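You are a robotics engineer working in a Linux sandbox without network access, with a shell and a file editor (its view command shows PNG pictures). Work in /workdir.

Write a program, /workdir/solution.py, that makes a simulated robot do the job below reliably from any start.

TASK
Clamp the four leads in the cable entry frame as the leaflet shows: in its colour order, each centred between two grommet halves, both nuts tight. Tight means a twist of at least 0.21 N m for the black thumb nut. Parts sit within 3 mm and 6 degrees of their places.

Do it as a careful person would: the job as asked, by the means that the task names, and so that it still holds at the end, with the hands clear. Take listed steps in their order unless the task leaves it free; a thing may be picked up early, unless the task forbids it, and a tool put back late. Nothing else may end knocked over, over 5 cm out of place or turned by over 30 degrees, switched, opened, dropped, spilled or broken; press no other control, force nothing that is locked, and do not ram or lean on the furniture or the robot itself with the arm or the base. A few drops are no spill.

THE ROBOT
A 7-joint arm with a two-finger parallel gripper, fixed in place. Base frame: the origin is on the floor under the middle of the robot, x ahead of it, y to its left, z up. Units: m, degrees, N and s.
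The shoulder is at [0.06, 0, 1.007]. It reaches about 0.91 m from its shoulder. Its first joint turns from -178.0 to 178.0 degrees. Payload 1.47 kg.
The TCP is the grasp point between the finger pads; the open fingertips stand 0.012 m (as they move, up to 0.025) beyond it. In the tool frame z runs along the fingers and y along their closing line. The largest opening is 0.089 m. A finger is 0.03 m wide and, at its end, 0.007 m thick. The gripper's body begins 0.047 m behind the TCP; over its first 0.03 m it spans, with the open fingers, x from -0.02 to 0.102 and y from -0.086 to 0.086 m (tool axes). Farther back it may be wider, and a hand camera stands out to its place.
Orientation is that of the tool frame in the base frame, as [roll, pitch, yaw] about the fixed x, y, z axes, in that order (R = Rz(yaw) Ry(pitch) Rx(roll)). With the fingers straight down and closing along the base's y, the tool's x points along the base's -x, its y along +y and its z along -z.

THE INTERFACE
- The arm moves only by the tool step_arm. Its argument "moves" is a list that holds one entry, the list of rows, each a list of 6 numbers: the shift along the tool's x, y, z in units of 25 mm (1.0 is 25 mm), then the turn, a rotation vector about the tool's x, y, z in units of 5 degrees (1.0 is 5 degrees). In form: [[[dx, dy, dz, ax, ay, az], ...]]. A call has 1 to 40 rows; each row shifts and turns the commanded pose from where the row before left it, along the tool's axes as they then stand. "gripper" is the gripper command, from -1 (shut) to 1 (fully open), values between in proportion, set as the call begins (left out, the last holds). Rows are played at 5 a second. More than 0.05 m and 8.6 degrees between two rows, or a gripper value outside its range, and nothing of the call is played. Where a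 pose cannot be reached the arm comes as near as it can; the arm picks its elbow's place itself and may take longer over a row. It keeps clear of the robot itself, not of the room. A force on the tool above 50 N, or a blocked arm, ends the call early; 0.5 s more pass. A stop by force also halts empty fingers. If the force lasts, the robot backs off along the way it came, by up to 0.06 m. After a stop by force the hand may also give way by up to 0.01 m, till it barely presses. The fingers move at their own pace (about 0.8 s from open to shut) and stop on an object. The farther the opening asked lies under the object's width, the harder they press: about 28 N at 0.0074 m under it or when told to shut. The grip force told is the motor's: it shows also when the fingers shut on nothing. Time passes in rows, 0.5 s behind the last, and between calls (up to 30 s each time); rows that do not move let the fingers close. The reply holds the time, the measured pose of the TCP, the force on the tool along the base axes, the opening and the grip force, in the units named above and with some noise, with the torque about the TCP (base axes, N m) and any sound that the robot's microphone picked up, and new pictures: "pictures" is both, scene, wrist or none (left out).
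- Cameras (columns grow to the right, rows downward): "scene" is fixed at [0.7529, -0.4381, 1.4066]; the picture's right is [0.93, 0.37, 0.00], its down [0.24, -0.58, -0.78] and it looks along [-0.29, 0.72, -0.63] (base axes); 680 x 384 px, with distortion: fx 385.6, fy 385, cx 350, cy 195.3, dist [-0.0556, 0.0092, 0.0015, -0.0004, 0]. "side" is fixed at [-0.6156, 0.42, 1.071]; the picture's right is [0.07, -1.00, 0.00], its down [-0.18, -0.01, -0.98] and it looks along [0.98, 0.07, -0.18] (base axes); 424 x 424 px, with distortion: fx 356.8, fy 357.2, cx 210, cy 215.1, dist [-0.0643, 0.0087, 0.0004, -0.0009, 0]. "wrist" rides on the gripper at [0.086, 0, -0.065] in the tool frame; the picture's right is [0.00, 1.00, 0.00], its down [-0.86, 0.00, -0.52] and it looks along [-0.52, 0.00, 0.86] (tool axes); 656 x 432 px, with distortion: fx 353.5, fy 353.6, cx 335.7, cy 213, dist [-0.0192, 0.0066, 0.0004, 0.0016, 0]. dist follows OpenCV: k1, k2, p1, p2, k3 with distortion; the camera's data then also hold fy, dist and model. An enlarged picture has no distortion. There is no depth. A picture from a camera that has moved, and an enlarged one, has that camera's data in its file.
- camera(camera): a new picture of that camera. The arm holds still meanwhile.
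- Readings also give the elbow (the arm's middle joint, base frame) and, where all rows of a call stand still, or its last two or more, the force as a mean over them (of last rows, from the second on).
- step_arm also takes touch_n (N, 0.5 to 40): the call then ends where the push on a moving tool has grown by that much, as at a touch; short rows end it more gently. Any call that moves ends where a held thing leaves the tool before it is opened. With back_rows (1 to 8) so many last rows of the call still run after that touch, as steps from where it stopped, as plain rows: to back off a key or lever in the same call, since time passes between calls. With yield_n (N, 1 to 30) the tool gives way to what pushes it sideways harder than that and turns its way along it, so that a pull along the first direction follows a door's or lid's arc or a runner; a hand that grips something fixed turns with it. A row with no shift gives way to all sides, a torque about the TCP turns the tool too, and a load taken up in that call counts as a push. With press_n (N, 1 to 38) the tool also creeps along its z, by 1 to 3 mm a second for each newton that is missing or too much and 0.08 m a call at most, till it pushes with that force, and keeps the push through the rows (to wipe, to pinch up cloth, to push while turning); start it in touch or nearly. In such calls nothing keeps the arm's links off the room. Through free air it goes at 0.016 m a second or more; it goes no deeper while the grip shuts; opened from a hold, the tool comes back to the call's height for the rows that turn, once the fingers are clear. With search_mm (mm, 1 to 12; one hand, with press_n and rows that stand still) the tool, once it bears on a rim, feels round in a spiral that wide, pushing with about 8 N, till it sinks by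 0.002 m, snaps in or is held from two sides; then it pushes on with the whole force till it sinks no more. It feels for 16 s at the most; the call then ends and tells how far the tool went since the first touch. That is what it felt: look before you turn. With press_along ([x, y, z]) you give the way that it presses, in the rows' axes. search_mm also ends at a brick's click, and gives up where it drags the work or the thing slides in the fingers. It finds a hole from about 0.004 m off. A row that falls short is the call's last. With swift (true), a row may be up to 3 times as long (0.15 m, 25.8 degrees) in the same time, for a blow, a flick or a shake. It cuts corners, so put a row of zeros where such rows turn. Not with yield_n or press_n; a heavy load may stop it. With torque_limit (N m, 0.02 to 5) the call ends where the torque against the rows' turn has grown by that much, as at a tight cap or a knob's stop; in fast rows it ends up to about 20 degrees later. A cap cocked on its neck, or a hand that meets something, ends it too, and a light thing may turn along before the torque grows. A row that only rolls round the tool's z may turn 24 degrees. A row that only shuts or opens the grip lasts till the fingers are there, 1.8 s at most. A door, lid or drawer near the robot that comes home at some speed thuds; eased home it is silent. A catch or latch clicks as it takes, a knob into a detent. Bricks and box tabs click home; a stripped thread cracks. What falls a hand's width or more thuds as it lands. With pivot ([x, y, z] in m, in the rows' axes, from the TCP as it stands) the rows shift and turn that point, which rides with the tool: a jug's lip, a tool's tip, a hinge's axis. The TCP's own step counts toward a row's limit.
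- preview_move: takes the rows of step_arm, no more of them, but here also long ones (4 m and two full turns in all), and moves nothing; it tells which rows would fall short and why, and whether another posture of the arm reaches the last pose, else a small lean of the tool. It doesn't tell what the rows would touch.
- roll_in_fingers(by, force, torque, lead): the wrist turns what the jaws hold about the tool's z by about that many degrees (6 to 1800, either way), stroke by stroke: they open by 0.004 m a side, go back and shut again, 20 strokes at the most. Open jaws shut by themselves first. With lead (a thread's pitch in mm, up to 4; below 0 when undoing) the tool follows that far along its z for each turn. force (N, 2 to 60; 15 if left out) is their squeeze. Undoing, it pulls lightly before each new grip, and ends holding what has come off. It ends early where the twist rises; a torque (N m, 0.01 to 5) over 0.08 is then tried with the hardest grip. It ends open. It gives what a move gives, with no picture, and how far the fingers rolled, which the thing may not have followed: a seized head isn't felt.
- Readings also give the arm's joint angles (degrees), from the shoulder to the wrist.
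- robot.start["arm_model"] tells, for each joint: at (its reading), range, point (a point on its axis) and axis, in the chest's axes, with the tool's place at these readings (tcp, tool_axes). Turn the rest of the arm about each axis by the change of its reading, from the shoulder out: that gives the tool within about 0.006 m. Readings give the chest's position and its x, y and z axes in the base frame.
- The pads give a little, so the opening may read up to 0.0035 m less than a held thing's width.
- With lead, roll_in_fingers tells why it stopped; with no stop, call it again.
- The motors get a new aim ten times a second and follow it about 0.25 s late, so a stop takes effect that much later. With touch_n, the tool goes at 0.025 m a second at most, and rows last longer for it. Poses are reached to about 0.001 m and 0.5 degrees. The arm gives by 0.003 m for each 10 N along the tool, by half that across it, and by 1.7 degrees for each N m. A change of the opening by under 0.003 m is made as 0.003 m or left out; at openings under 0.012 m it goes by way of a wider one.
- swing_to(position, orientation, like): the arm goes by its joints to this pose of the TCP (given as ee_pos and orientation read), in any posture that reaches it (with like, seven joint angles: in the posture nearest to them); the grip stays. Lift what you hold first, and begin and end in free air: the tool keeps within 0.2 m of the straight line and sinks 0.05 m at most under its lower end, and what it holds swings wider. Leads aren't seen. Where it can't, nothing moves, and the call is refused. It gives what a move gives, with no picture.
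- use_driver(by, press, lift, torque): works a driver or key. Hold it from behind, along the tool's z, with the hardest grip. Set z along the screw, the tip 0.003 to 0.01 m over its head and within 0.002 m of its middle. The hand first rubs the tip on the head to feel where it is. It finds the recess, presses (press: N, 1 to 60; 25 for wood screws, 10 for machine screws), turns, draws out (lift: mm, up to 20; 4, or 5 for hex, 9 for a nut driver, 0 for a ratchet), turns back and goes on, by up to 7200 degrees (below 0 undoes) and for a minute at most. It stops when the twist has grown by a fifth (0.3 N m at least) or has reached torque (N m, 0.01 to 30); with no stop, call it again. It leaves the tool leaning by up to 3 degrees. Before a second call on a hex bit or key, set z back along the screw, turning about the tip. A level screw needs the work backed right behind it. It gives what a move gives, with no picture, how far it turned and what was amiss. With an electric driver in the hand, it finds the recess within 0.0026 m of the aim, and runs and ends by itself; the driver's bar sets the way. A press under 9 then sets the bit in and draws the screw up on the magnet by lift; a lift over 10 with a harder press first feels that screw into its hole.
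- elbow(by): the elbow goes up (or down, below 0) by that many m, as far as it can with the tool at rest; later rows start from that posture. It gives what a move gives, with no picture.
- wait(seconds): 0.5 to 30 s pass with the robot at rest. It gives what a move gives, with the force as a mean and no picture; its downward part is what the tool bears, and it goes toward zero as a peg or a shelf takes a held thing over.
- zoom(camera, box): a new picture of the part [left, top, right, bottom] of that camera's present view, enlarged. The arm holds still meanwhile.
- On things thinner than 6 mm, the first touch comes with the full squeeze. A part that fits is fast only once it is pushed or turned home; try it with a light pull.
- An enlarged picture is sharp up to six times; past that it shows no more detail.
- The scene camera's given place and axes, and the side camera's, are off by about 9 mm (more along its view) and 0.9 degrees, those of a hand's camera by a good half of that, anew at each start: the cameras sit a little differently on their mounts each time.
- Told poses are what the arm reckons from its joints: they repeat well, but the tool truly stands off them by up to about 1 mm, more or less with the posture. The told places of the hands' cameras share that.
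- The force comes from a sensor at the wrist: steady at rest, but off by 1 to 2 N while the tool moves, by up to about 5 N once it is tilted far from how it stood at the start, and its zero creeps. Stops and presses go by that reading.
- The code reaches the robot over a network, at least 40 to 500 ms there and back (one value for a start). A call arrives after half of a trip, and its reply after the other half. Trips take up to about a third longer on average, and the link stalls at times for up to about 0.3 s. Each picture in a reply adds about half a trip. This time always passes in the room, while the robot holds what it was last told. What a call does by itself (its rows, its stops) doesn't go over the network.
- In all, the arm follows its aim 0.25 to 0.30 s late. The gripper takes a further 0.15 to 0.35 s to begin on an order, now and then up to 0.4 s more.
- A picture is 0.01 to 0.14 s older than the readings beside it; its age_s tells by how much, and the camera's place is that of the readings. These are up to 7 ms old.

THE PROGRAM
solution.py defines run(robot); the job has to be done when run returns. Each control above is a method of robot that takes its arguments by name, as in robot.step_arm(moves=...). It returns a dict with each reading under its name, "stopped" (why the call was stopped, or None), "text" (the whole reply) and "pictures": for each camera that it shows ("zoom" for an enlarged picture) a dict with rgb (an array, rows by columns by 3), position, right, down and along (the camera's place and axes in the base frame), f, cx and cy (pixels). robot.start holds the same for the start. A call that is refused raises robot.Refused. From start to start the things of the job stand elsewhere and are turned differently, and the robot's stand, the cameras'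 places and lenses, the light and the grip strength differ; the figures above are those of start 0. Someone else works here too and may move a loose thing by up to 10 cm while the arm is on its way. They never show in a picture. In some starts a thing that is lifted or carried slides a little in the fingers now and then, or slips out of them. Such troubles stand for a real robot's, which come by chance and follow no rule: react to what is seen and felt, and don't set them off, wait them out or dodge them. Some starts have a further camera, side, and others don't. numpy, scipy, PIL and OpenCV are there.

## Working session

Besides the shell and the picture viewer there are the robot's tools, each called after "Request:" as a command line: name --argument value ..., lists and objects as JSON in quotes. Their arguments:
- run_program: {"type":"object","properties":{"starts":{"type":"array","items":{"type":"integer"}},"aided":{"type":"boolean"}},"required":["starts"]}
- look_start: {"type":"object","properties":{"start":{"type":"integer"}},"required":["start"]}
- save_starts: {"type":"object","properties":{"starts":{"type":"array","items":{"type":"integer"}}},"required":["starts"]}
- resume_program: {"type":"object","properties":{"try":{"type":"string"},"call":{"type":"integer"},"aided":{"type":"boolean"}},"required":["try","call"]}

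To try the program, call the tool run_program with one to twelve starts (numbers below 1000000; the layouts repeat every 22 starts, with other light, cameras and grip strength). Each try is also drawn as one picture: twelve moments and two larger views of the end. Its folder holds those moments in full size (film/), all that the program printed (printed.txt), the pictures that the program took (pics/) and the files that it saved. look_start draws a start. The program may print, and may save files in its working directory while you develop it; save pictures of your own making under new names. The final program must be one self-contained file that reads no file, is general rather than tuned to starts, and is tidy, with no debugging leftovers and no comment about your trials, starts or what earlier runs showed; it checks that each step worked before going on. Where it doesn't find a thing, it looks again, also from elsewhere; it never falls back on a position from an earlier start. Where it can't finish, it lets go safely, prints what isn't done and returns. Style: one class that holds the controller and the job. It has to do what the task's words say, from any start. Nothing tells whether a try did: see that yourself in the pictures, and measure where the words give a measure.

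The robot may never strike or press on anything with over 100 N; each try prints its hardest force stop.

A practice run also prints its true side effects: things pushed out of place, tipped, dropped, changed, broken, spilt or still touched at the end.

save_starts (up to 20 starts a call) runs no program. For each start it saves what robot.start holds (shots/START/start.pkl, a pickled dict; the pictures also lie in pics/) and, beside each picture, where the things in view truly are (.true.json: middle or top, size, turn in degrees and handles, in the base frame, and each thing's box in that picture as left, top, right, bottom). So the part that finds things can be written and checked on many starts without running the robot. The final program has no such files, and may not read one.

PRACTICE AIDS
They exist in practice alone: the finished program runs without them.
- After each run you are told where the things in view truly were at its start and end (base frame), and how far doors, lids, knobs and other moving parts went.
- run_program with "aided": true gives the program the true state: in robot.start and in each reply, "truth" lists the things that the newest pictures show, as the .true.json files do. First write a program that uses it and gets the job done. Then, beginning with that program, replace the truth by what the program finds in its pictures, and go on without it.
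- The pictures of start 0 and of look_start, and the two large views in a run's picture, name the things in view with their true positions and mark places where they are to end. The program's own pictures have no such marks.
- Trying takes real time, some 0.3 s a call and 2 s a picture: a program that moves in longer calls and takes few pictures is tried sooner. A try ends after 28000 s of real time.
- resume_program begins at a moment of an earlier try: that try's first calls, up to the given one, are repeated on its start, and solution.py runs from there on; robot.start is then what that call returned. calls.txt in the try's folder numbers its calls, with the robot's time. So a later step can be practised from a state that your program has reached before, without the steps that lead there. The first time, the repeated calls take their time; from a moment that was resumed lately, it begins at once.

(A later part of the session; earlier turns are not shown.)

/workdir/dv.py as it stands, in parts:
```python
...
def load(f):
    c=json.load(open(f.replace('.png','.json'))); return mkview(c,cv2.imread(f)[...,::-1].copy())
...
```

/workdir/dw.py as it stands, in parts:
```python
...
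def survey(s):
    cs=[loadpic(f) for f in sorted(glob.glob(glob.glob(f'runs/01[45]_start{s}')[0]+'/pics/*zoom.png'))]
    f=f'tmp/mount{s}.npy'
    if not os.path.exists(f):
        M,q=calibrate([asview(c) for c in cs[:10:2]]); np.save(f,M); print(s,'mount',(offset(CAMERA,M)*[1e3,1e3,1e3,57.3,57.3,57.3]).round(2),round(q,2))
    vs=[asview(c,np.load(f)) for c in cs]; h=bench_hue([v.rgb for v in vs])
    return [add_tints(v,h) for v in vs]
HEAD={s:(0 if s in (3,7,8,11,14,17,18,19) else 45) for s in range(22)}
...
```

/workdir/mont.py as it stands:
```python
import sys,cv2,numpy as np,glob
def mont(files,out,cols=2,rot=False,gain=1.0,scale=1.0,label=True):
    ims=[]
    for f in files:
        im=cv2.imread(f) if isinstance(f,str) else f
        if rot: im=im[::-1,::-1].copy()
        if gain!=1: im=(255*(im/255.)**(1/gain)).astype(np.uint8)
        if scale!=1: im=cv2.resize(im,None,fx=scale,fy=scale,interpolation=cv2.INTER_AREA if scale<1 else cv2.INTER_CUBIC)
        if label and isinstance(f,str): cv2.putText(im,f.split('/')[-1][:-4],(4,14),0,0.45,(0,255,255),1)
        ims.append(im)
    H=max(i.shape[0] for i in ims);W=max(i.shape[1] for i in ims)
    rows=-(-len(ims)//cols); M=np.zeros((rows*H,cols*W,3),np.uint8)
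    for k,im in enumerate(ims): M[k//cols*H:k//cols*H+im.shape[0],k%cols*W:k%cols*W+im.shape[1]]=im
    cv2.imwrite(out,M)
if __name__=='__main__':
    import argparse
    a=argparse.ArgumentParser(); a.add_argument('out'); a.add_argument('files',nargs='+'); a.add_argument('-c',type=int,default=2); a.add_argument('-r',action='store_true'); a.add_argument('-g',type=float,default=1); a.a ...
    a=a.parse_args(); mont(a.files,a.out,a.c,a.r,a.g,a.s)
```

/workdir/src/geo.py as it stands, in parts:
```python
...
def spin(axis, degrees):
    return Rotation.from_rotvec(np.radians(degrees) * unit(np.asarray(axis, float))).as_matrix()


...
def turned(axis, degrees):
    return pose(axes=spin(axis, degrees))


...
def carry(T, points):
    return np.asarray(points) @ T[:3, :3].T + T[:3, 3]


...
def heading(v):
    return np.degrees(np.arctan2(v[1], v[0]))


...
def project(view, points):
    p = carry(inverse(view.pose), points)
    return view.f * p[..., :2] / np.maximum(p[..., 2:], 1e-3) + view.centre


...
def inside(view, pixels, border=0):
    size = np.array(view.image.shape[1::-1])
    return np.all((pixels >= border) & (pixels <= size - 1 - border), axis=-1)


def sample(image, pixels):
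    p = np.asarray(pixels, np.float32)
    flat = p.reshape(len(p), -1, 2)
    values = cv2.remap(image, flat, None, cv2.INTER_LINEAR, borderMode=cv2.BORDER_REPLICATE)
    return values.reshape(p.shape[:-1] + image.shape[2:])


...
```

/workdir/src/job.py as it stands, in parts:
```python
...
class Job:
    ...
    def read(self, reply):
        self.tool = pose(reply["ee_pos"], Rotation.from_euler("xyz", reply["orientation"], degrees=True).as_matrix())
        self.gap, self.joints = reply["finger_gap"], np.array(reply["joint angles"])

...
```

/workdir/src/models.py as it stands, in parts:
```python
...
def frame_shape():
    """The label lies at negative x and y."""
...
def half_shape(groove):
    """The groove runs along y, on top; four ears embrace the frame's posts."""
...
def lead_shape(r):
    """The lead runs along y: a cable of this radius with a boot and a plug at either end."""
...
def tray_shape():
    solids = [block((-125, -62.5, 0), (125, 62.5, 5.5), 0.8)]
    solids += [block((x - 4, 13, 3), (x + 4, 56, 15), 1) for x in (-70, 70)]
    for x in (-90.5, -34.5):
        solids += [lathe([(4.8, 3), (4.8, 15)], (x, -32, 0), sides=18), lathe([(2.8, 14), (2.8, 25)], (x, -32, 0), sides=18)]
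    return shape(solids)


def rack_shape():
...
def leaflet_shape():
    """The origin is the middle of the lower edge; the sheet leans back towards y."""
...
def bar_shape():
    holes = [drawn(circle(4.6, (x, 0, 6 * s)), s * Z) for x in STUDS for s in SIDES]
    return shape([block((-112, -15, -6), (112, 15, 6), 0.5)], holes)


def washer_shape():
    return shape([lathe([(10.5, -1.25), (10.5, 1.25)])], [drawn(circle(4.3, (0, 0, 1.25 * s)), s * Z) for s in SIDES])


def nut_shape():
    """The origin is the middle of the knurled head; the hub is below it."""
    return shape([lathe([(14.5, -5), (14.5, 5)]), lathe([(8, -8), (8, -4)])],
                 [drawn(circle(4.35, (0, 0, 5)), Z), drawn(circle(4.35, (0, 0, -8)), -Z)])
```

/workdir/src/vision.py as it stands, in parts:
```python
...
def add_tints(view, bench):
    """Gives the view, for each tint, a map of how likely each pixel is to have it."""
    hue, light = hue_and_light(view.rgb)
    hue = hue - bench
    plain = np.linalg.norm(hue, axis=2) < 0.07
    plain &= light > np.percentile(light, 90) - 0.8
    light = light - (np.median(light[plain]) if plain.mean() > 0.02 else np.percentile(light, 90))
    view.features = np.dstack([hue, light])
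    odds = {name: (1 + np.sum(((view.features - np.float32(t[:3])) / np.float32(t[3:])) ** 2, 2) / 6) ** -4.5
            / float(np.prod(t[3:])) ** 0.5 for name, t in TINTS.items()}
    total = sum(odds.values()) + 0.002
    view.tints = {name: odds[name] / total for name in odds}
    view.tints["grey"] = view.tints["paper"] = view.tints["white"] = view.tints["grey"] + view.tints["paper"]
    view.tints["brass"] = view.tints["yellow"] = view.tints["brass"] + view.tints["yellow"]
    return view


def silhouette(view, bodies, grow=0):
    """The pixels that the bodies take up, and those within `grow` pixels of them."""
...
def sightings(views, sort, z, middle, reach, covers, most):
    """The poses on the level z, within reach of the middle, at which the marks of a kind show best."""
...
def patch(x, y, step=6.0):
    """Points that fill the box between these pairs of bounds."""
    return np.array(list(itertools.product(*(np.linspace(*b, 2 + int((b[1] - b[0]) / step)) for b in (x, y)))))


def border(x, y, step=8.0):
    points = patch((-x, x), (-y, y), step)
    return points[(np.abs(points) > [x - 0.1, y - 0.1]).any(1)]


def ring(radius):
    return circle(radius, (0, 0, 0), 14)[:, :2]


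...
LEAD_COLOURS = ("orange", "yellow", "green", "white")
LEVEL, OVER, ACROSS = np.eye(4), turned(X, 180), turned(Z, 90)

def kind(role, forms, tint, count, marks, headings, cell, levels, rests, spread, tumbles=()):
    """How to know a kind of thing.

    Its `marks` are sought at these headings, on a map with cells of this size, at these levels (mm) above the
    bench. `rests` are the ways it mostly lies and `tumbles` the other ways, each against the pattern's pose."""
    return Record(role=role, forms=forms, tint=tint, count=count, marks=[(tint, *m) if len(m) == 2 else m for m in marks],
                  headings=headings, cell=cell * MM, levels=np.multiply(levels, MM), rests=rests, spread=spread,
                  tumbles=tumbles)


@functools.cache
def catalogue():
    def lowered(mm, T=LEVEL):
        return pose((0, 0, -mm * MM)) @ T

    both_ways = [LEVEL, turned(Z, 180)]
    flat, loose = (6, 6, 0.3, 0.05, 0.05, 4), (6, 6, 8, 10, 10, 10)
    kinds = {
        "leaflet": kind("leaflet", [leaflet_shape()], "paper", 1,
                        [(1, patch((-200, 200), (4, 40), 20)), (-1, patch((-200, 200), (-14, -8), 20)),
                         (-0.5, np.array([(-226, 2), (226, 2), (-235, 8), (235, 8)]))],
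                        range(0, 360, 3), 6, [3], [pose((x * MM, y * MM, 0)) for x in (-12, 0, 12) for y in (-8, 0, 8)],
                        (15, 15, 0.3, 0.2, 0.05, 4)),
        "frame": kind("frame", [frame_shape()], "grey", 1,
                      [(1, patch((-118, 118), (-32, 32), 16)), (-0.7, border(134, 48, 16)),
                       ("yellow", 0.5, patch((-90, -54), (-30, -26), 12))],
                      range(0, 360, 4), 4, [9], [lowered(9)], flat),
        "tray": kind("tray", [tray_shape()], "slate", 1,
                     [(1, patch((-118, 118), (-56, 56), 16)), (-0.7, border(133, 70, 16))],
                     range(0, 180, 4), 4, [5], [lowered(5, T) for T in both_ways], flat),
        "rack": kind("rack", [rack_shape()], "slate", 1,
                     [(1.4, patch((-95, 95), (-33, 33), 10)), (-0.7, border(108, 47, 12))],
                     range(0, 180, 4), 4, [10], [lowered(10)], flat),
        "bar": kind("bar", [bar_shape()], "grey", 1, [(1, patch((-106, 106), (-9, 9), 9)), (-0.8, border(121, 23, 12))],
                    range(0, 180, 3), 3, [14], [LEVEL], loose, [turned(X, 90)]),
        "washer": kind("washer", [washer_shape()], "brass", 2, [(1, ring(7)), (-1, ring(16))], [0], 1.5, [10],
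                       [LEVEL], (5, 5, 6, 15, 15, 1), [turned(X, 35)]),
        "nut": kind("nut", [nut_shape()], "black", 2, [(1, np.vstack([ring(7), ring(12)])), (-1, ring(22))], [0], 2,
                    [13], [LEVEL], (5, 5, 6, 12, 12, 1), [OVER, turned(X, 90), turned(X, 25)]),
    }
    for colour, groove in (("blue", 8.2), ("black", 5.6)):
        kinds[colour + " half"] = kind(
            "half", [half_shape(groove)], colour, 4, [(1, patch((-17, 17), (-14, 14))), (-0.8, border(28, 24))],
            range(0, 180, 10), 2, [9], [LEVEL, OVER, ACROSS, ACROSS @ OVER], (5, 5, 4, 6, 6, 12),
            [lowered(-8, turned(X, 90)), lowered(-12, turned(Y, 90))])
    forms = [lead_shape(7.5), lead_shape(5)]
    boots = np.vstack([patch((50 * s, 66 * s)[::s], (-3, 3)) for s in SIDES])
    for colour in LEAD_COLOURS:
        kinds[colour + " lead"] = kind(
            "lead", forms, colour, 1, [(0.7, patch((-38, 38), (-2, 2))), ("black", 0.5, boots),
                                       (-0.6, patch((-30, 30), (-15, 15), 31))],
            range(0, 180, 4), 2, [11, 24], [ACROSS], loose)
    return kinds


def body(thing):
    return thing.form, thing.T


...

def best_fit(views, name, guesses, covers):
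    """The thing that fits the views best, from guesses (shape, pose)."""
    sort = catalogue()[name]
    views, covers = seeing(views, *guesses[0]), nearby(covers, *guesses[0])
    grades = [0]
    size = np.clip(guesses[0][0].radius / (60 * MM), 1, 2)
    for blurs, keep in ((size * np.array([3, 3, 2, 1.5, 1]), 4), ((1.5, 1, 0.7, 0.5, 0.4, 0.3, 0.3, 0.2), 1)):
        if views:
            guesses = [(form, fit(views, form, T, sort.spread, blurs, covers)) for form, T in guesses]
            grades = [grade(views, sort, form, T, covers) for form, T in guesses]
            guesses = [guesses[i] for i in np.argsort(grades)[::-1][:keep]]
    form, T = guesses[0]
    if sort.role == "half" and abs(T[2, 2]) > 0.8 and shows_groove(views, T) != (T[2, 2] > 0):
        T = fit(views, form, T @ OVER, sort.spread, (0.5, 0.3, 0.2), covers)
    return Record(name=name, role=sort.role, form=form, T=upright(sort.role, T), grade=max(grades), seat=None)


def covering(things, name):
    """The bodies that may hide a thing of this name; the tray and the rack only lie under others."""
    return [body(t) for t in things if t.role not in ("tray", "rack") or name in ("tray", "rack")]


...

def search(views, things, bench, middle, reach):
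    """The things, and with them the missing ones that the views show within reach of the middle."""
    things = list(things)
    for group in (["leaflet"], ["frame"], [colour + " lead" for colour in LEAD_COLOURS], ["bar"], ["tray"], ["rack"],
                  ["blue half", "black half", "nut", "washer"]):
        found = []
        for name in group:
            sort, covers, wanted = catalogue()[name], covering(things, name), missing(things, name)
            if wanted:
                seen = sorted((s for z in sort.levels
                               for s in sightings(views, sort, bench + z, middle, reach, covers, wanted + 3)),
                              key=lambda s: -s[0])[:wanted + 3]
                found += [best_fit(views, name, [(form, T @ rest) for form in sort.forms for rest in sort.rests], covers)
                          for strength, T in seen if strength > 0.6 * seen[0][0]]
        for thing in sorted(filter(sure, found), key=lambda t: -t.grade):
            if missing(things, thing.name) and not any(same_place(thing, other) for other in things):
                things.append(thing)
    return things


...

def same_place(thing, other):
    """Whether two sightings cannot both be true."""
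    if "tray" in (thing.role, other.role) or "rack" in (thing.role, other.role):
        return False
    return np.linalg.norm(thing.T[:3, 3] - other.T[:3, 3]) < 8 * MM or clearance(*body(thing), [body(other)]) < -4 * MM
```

View /workdir/tmp/m.png

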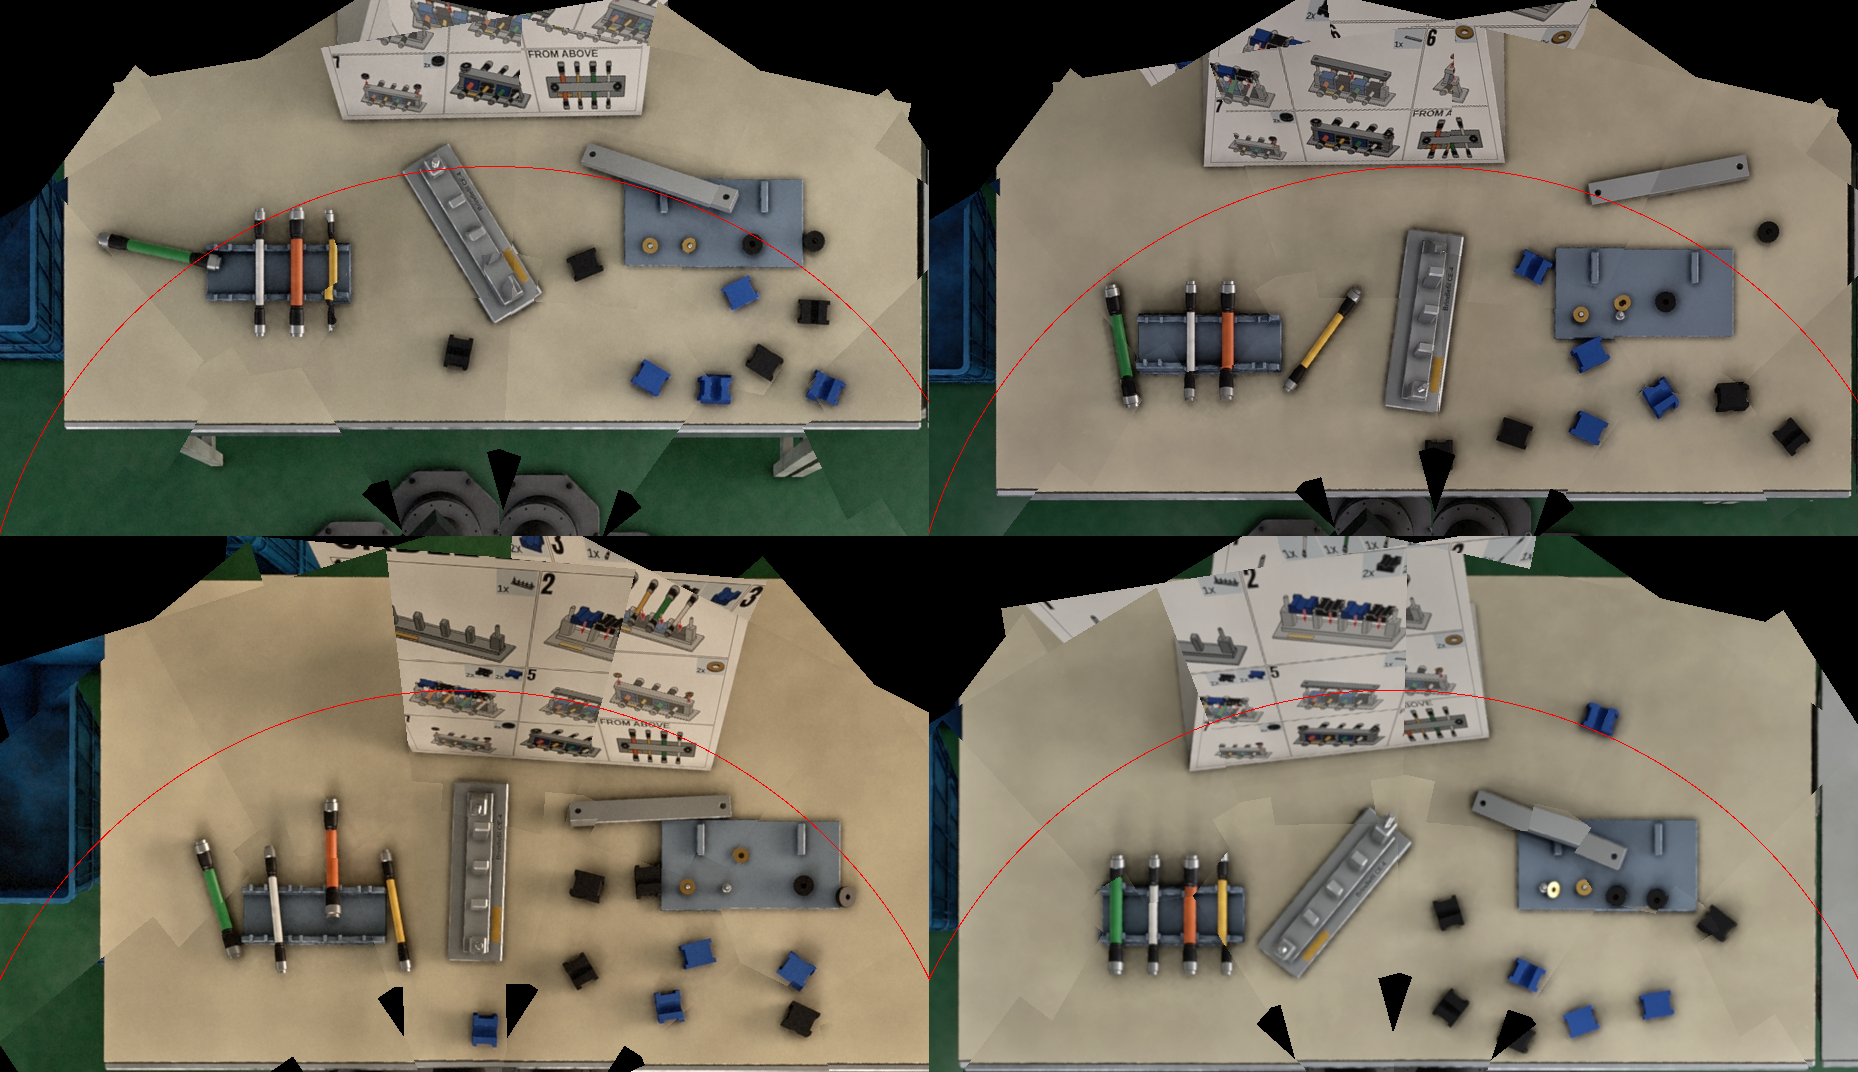

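```bash
cd /workdir; df -h . | tail -1; ls runs/014_start0 runs/013_start6; ls shots; cat > t_st.py <<'E'
from dw import *
for s in sorted(map(int,os.listdir('shots'))):
    st=pickle.load(open(f'shots/{s}/start.pkl','rb')); p=st['pictures']['scene']
    print(s,st['ee_pos'],st['orientation'],st['chest position'],p['rgb'].shape,st['pictures']['wrist']['rgb'].shape,np.round(p['position'],2))
print({k:v for k,v in p.items() if k!='rgb'})
E
python3 t_st.py; tail -25 runs/013_start6/calls.txt | cut -c1-200; tail -25 runs/013_start6/printed.txt | cut -c1-250
```

```text
/dev/vda        252G  2.0G   80G   3% /
runs/013_start6:
calls.txt
film
film.png
pics
printed.txt
solution.py

runs/014_start0:
calls.txt
film
film.png
pics
printed.txt
solution.py
0
1
10
11
12
13
14
15
16
17
18
19
2
20
21
28
3
4
5
6
7
8
9
0 [0.383, 0.1127, 1.0704] [180.0, 0.1, 180.0] [-0.0001, 0.0001, 1.0069] (384, 680, 3) (432, 656, 3) [ 0.75 -0.44  1.41]
1 [0.3257, 0.2504, 0.989] [180.0, 0.0, 179.9] [0.0001, 0.0001, 1.0072] (384, 680, 3) (432, 656, 3) [ 0.51 -0.59  1.42]
2 [0.4594, 0.0584, 1.061] [180.0, 0.0, 179.9] [-0.0, -0.0, 1.0071] (384, 680, 3) (432, 656, 3) [ 0.59 -0.57  1.39]
3 [0.4089, -0.2355, 1.0942] [-180.0, 0.0, -179.9] [-0.0, 0.0, 1.0069] (384, 680, 3) (432, 656, 3) [-0.13 -0.65  1.51]
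4 [0.2478, 0.4475, 1.0547] [180.0, 0.0, -180.0] [0.0001, -0.0001, 1.0069] (384, 680, 3) (432, 656, 3) [ 0.56 -0.51  1.42]
5 [0.2296, 0.3676, 1.0716] [180.0, 0.0, 180.0] [0.0, 0.0001, 1.0069] (384, 680, 3) (432, 656, 3) [ 0.75 -0.45  1.39]
6 [0.2224, 0.3617, 1.0452] [-179.9, 0.0, 179.7] [-0.0001, 0.0001, 1.0069] (384, 680, 3) (432, 656, 3) [ 0.82 -1.04  1.93]
7 [0.2074, -0.3089, 0.9897] [180.0, 0.0, 179.9] [0.0, -0.0, 1.0069] (384, 680, 3) (432, 656, 3) [-0.07 -0.89  1.86]
8 [0.4231, -0.3255, 1.0547] [179.9, -0.1, 179.9] [0.0001, -0.0, 1.007] (384, 680, 3) (432, 656, 3) [-0.12 -1.1   1.63]
9 [0.4778, 0.0416, 1.0356] [180.0, 0.0, 180.0] [-0.0, 0.0001, 1.007] (384, 680, 3) (432, 656, 3) [-0.19  0.59  1.57]
10 [0.4611, 0.0387, 1.0563] [180.0, 0.0, -180.0] [0.0001, -0.0001, 1.007] (384, 680, 3) (432, 656, 3) [-0.3   0.3   1.59]
11 [0.4742, 0.2463, 0.9877] [-180.0, 0.1, 179.9] [-0.0, 0.0001, 1.0068] (384, 680, 3) (432, 656, 3) [ 0.03 -0.93  1.76]
12 [0.0281, 0.46, 0.9937] [-180.0, 0.0, -180.0] [-0.0, -0.0001, 1.0069] (384, 680, 3) (432, 656, 3) [ 0.68 -0.37  1.52]
13 [0.3879, 0.0529, 1.0805] [-180.0, 0.0, -180.0] [0.0, 0.0001, 1.0069] (384, 680, 3) (432, 656, 3) [ 0.75 -0.46  1.59]
14 [0.384, -0.0235, 1.0882] [-180.0, -0.1, 179.9] [-0.0, 0.0001, 1.0071] (384, 680, 3) (432, 656, 3) [0.06 0.55 1.64]
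15 [0.4583, -0.0656, 1.0897] [180.0, 0.0, -180.0] [-0.0, -0.0001, 1.007] (384, 680, 3) (432, 656, 3) [-0.18  0.65  1.64]
16 [0.4374, -0.0259, 1.0504] [-180.0, 0.0, -180.0] [0.0, -0.0001, 1.0069] (384, 680, 3) (432, 656, 3) [-0.4   0.5   1.46]
17 [0.3185, -0.2796, 0.9871] [-179.9, 0.0, -180.0] [0.0001, -0.0001, 1.007] (384, 680, 3) (432, 656, 3) [0.19 0.63 1.57]
18 [0.3228, -0.3431, 0.9994] [180.0, 0.1, 179.8] [0.0001, 0.0, 1.0068] (384, 680, 3) (432, 656, 3) [0.13 0.82 1.84]
19 [0.4216, 0.3246, 1.0832] [-180.0, 0.0, -180.0] [0.0, -0.0, 1.007] (384, 680, 3) (432, 656, 3) [ 0.11 -0.73  1.52]
20 [0.1293, 0.3425, 1.0786] [180.0, 0.0, 180.0] [0.0, -0.0001, 1.0069] (384, 680, 3) (432, 656, 3) [ 0.67 -0.4   1.45]
21 [0.1129, 0.452, 1.0888] [-179.9, 0.0, -180.0] [0.0002, -0.0001, 1.007] (384, 680, 3) (432, 656, 3) [ 0.49 -0.46  1.51]
28 [0.435, 0.3094, 0.9949] [-180.0, 0.0, -180.0] [-0.0001, -0.0002, 1.0072] (384, 680, 3) (432, 656, 3) [ 0.34 -0.45  1.59]
{'position': array([ 0.3449, -0.4522,  1.5901]), 'right': array([ 0.9919, -0.1273,  0.    ]), 'down': array([-0.0943, -0.735 , -0.6715]), 'along': array([ 0.0855,  0.666 , -0.741 ]), 'f': 473.8, 'cx': 350.0, 'cy': 195.3, 'fy': 473.1, 'dist': array([-0.0556,  0.0092,  0.0015, -0.0004,  0.    ]), 'model': 'radial', 'age_s': 0.1}
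85 125.2 s step_arm
86 126.9 s step_arm
87 127.0 s zoom
88 128.4 s step_arm
89 132.2 s step_arm
90 133.7 s step_arm
91 136.0 s step_arm
92 137.5 s step_arm
93 139.0 s step_arm
94 140.5 s step_arm
95 142.0 s step_arm
96 143.5 s step_arm
97 146.7 s step_arm
98 176.5 s roll_in_fingers
99 176.7 s zoom
100 244.0 s roll_in_fingers
101 244.2 s zoom
102 314.6 s roll_in_fingers
103 314.8 s zoom
104 327.4 s roll_in_fingers
105 327.5 s zoom
106 339.8 s roll_in_fingers
107 339.9 s zoom
108 352.9 s roll_in_fingers
109 353.0 s zoom
nut t 146.7 p [-101.3    1.3  106.1] F [-1.  -0.1  0.3] T [-0.04, 0.01, 0.03] gap 0.0301 26.0 stopped in row 11: the force o
roll t 176.5 p [-101.2    0.3  105.3] F [-0.7  -0.06 -0.31] T [-0.01, 0.0, 0.02] gap 0.0448 0.1 
    ['mean force: [-0.7, -0.06, -0.31]', 'fingers rolled: 360.0', 'strokes: 4']
roll t 244.0 p [-101.3    0.7  101.8] F [-0.13 -0.29 -0.3 ] T [0.03, -0.04, 0.04] gap 0.0448 0.1 
    ['mean force: [-0.13, -0.29, -0.3]', 'fingers rolled: 1060.0', 'strokes: 7']
roll t 314.6 p [-101.9    0.9   99.5] F [-0.26 -0.1  -0.13] T [0.05, -0.05, 0.02] gap 0.0456 0.1 the twist at the wrist rose to
    ['mean force: [-0.26, -0.1, -0.13]', 'fingers rolled: 745.0', 'strokes: 7', 'stopped: the twist at the wrist rose to the torque asked for']
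roll t 327.4 p [-102.     1.    99.5] F [-0.29  0.34 -0.37] T [-0.06, -0.06, 0.03] gap 0.0445 0.1 the twist at the wrist rose to
    ['mean force: [-0.29, 0.34, -0.37]', 'fingers rolled: 0.0', 'strokes: 2', 'stopped: the twist at the wrist rose to the torque asked for']
roll t 339.8 p [-102.     1.    99.5] F [-0.15  0.07 -0.34] T [-0.03, -0.01, 0.02] gap 0.0445 0.0 the twist at the wrist rose to
    ['mean force: [-0.15, 0.07, -0.34]', 'fingers rolled: 0.0', 'strokes: 2', 'stopped: the twist at the wrist rose to the torque asked for']
roll t 352.9 p [-102.     1.    99.5] F [-0.56  0.26 -0.31] T [-0.04, -0.09, 0.02] gap 0.0448 0.0 the twist at the wrist rose to
    ['mean force: [-0.56, 0.26, -0.31]', 'fingers rolled: 1.0', 'strokes: 2', 'stopped: the twist at the wrist rose to the torque asked for']
```

```bash
cd /workdir; cat runs/014_start0/solution.py; tail -50 runs/013_start6/solution.py | cut -c1-260
```

```text
import sys; sys.path.insert(0,'/workdir')
from exp import *
def run(robot):
    e=E(robot)
    c=robot.start['pictures']['scene']; v=mkview(c)
    xs,ys=np.mgrid[-0.9:0.9:0.02,-0.9:0.9:0.02]; P=np.stack([xs+0.06,ys,0*xs+0.74],-1)[np.hypot(xs,ys)<0.85]
    u=project(v,P); k=inside(v,u); col=sample(v.rgb,u[k]).astype(float)+1
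    b=(col[:,0]>70)&(col[:,1]/col[:,0]>0.8)&(col[:,1]/col[:,0]<1.0)&(col[:,2]/col[:,0]<0.85)&(col[:,2]/col[:,0]>0.55)
    h=heading((P[k][b]-SH).mean(0))
    def at(th,r): return unpolar([th,r-0.041,1.07,0,0,-np.radians(31.1),0])
    T=at(heading(e.T[:3,3]-SH),0.5)
    e.take(robot.swing_to(position=T[:3,3].tolist(),orientation=Rotation.from_matrix(T[:3,:3]).as_euler('xyz',degrees=True).tolist(),like=[polar(T)[0],0,0,100,0,50,0])); e.aim=T
    qs=[]
    for th,r in [(a,0.38) for a in (-50,-17,17,50)]+[(a,0.66) for a in (55,33,11,-11,-33,-55)]:
        e.arc(at(h+th,r),hold=2); e.zoom(); qs.append(e.o['joint angles'])
    print(round(h),np.abs(qs).max(0))
import sys; sys.path.insert(0,'/workdir')
from exp import *
def run(robot):
    e=E(robot)
    F=pose([0.327,0.4923,0.74],spin(Z,68.5))
    e.aim=pose(e.T[:3,3],down(heading(e.T[:3,0])))
    T=pose(carry(F,np.array([-101,1.0,116])*MM),e.aim[:3,:3]); e.settle(T)
    e.line(pose([0,0,-.01])@T,step=0.001,touch_n=4); e.show('nut',F)
    def say(): print('   ',[l for l in e.o['text'].split('\n') if l.split(':')[0] not in ('time_s','ee_pos','orientation','contact_force','torque','finger_gap','gripper_force','joint angles','elbow','chest position','chest axes')])
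    for i in range(6):
        e.take(robot.roll_in_fingers(by=1800 if i else 360,lead=1.25,torque=0.3,force=20)); e.show('roll',F); say(); e.zoom((170,130,500,400))
```

```bash
cd /workdir; python3 - <<'E'
import re
s=open('src/vision.py').read()
s=s.replace("""    view.features = np.dstack([hue, light])
    odds = {name: (1 + np.sum(((view.features - np""","""    features = np.dstack([hue, light])
    odds = {name: (1 + np.sum(((features - np""")
s=s.replace("""def kind(role, forms, tint,""","""def kind(name, forms, tint,""")
s=s.replace("""    return Record(role=role, forms=forms, tint=tint, count=count, marks=[(tint, *m) if len(m) == 2 else m for m in marks],
                  headings=headings, cell=cell * MM, levels=np.multiply(levels, MM), rests=rests, spread=spread,
                  tumbles=tumbles)""","""    return Record(name=name, role=name.split()[-1], forms=forms, tint=tint, count=count,
                  marks=[(tint, *m) if len(m) == 2 else m for m in marks], headings=headings, cell=cell * MM,
                  levels=np.multiply(levels, MM), rests=rests, spread=spread, tumbles=tumbles)""")
a=s.index("@functools.cache\ndef catalogue"); b=s.index("def body(")
s=s[:a]+'''def catalogue():
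    def lowered(mm, T=LEVEL):
        return pose((0, 0, -mm * MM)) @ T

    both_ways = [LEVEL, turned(Z, 180)]
    flat, loose = (6, 6, 0.3, 0.05, 0.05, 4), (6, 6, 8, 10, 10, 10)
    kinds = [
        kind("leaflet", [leaflet_shape()], "paper", 1,
             [(1, patch((-200, 200), (4, 40), 20)), (-1, patch((-200, 200), (-14, -8), 20)),
              (-0.5, np.array([(-226, 2), (226, 2), (-235, 8), (235, 8)]))],
             range(0, 360, 3), 6, [3], [pose((x * MM, y * MM, 0)) for x in (-12, 0, 12) for y in (-8, 0, 8)],
             (15, 15, 0.3, 0.2, 0.05, 4)),
        kind("frame", [frame_shape()], "grey", 1,
             [(1, patch((-118, 118), (-32, 32), 16)), (-0.7, border(134, 48, 16)),
              ("yellow", 0.5, patch((-90, -54), (-30, -26), 12))], range(0, 360, 4), 4, [9], [lowered(9)], flat),
        kind("tray", [tray_shape()], "slate", 1, [(1, patch((-118, 118), (-56, 56), 16)), (-0.7, border(133, 70, 16))],
             range(0, 180, 4), 4, [5], [lowered(5, T) for T in both_ways], flat),
        kind("rack", [rack_shape()], "slate", 1, [(1.4, patch((-95, 95), (-33, 33), 10)), (-0.7, border(108, 47, 12))],
             range(0, 180, 4), 4, [10], [lowered(10)], flat),
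        kind("bar", [bar_shape()], "grey", 1, [(1, patch((-106, 106), (-9, 9), 9)), (-0.8, border(121, 23, 12))],
             range(0, 180, 3), 3, [14], [LEVEL], loose, [turned(X, 90)]),
        kind("washer", [washer_shape()], "brass", 2, [(1, ring(7)), (-1, ring(16))], [0], 1.5, [10], [LEVEL],
             (5, 5, 6, 15, 15, 1), [turned(X, 35)]),
        kind("nut", [nut_shape()], "black", 2, [(1, np.vstack([ring(7), ring(12)])), (-1, ring(22))], [0], 2, [13],
             [LEVEL], (5, 5, 6, 12, 12, 1), [OVER, turned(X, 90), turned(X, 25)]),
    ]
    for colour, groove in (("blue", 8.2), ("black", 5.6)):
        kinds.append(kind(colour + " half", [half_shape(groove)], colour, 4,
                          [(1, patch((-17, 17), (-14, 14))), (-0.8, border(28, 24))], range(0, 180, 10), 2, [9],
                          [LEVEL, OVER, ACROSS, ACROSS @ OVER], (5, 5, 4, 6, 6, 12),
                          [lowered(-8, turned(X, 90)), lowered(-12, turned(Y, 90))]))
    forms = [lead_shape(7.5), lead_shape(5)]
    boots = np.vstack([patch((50 * s, 66 * s)[::s], (-3, 3)) for s in SIDES])
    for colour in LEAD_COLOURS:
        kinds.append(kind(colour + " lead", forms, colour, 1,
                          [(0.7, patch((-38, 38), (-2, 2))), ("black", 0.5, boots), (-0.6, patch((-30, 30), (-15, 15), 31))],
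                          range(0, 180, 4), 2, [11, 24], [ACROSS], loose))
    return {sort.name: sort for sort in kinds}


'''+s[b:]
s=s.replace("""def best_fit(views, name, guesses, covers):
    \"\"\"The thing that fits the views best, from guesses (shape, pose).\"\"\"
    sort = catalogue()[name]
""","""def best_fit(views, sort, guesses, covers):
    \"\"\"The thing of this kind that fits the views best, from guesses (shape, pose).\"\"\"
""")
s=s.replace("return Record(name=name, role=sort.role, form=form, T=upright","return Record(kind=sort, name=sort.name, role=sort.role, form=form, T=upright")
a=s.index("def search("); b=s.index("def same_place(")
s=s[:a]+'''def search(views, kinds, things, bench, middle, reach):
    """The missing things of these kinds that the views show within reach of the middle."""
    found, new = [], []
    for sort in kinds:
        covers, wanted = covering(things, sort.name), missing(things, sort)
        if wanted:
            seen = sorted((s for z in sort.levels
                           for s in sightings(views, sort, bench + z, middle, reach, covers, wanted + 3)),
                          key=lambda s: -s[0])[:wanted + 3]
            found += [best_fit(views, sort, [(form, T @ rest) for form in sort.forms for rest in sort.rests], covers)
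                      for strength, T in seen if strength > 0.6 * seen[0][0]]
    for thing in sorted(filter(sure, found), key=lambda t: -t.grade):
        if missing(things + new, thing.kind) and not any(same_place(thing, other) for other in things + new):
            new.append(thing)
    return new


def missing(things, sort):
    return sort.count - sum(t.kind is sort for t in things)


'''+s[b:]
s+='''

def bench_heading(scene, shoulder, level):
    """The direction from the shoulder to the pale warm top that the scene camera shows."""
    rgb = np.asarray(scene["rgb"], np.float32)
    view = Record(image=rgb, f=scene["f"], centre=np.array([scene["cx"], scene["cy"]]),
                  pose=pose(scene["position"], np.column_stack([scene[k] for k in ("right", "down", "along")])))
    places = patch((-0.85, 0.85), (-0.85, 0.85), 0.02)
    places = places[np.linalg.norm(places, axis=1) < 0.85]
    pixels = project(view, np.c_[places + shoulder[:2], np.full(len(places), level)])
    red, green, blue = sample(rgb, pixels[:, None])[:, 0].T
    top = (red > 70) & (0.8 * red < green) & (green < 1.02 * red) & (0.5 * red < blue) & (blue < 0.87 * red)
    return heading(places[top & inside(view, pixels)].sum(0))


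def bench_level(views, middle, levels):
    """The level on which the views agree best about where the bench is bare."""
    places = patch((-0.6, 0.6), (-0.6, 0.6), 0.006) + middle[:2]
    free = [(~silhouette(view, view.covers, 3)).astype(np.float32) for view in views]
    strife = []
    for z in levels:
        pixels = [project(view, np.c_[places, np.full(len(places), z)])[None] for view in views]
        seen = np.array([sample(f, p.reshape(-1, 1, 2)[::2]).ravel() * inside(v, p[0, ::2]) for v, f, p in zip(views, free, pixels)])
        bare = np.array([sample(v.tints["bench"], p.reshape(-1, 1, 2)[::2]).ravel() for v, p in zip(views, pixels)])
        mean = (seen * bare).sum(0) / (seen.sum(0) + 1e-6)
        strife.append((seen * (bare - mean) ** 2).sum() / seen.sum())
    return levels[np.argmin(strife)], np.array(strife)


def colour_order(view, leaflet):
    """The leads' colours in the leaflet's view from above, from the end with the label on; None if unclear."""
    def share(tint, points):
        points = np.c_[points, np.zeros(len(points))] * MM
        return sample(view.tints[tint], project(view, carry(leaflet @ turned(X, LEAFLET_LEAN), points))[None]).mean()

    readings = []
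    for middle, way in itertools.product(patch((130, 140), (42, 52), 1.0), SIDES):
        label = share("yellow", middle + way * np.array([(-36, -11), (-34, -11), (-23, -11), (-21, -11)]))
        lanes = [{colour: share(colour, middle + way * np.array([(0.4 * x, y) for y in (10, 12, 14)]))
                  for colour in LEAD_COLOURS} for x in SLOTS]
        order = max(itertools.permutations(LEAD_COLOURS), key=lambda o: sum(lane[c] for lane, c in zip(lanes, o)))
        readings.append((min(label, *(lane[colour] for lane, colour in zip(lanes, order))), order))
    clarity, order = max(readings)
    return order if clarity > 0.5 else None
'''
open('src/vision.py','w').write(s)
E
cat > t_lv.py <<'E'
from dw import *
for s in range(0,22,2):
    st=pickle.load(open(f'shots/{s}/start.pkl','rb')); sh=np.array([.06,0,1.007])
    vs=survey(s); t0=time.time(); mid=np.array([0.06,0,0])+spin(Z,HEAD[s])@[0.5,0,0]
    lv=np.arange(0.66,0.86,0.005); z,st_=bench_level(vs,mid,lv)
    print(s,HEAD[s],[round(bench_heading(st['pictures']['scene'],sh,l)) for l in (0.7,0.74,0.78)],round(z,3),round(time.time()-t0,1),(st_[10:24]*1000).round(1))
E
python3 t_lv.py
```

```text
0 45 [46, 44, 42] 0.745 1.0 [36.1 31.5 26.4 21.6 16.6 11.4  7.9  7.7  9.9 13.3 17.2 22.3 26.9 32. ]
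2 45 [46, 41, 35] 0.745 1.0 [37.6 33.4 29.  24.5 19.9 15.5 12.1 11.6 13.  15.7 19.2 22.9 27.4 33. ]
4 45 [46, 44, 41] 0.745 1.0 [36.7 32.  26.4 21.8 16.7 11.9  8.7  7.9 10.  13.5 17.5 22.2 27.6 32.3]
6 45 [43, 43, 43] 0.745 1.0 [38.3 33.7 29.3 24.4 19.9 15.4 12.6 11.8 13.1 15.8 19.3 22.9 27.4 31.7]
8 0 [5, 0, -4] 0.745 1.1 [50.4 46.  41.1 36.3 31.  25.8 21.5 20.7 22.1 24.8 27.1 31.5 35.  39.1]
10 45 [39, 40, 42] 0.745 1.0 [42.5 38.  32.8 27.1 22.  16.  11.2  9.8 11.9 15.9 20.5 25.5 30.7 35.9]
12 45 [53, 51, 49] 0.745 1.0 [44.2 39.3 34.4 29.2 24.  18.7 13.9 12.3 13.8 17.  21.4 26.  31.3 36.1]
14 0 [-8, -8, -7] 0.745 1.0 [52.7 47.8 42.6 36.7 31.6 26.6 22.  20.1 21.2 23.8 27.  30.9 35.8 40.3]
16 45 [41, 43, 45] 0.745 1.0 [42.  36.9 32.  26.5 21.2 15.4 10.4  8.3 10.5 14.5 19.6 24.7 29.8 34.8]
18 0 [-19, -19, -20] 0.745 1.0 [49.6 44.6 39.2 33.8 28.4 22.8 17.8 16.3 17.3 20.9 25.6 30.3 35.2 39.2]
20 45 [51, 49, 45] 0.745 1.0 [36.2 31.8 27.  22.9 17.9 13.1  9.1  7.6  9.9 13.5 17.4 22.1 26.9 31.4]
```

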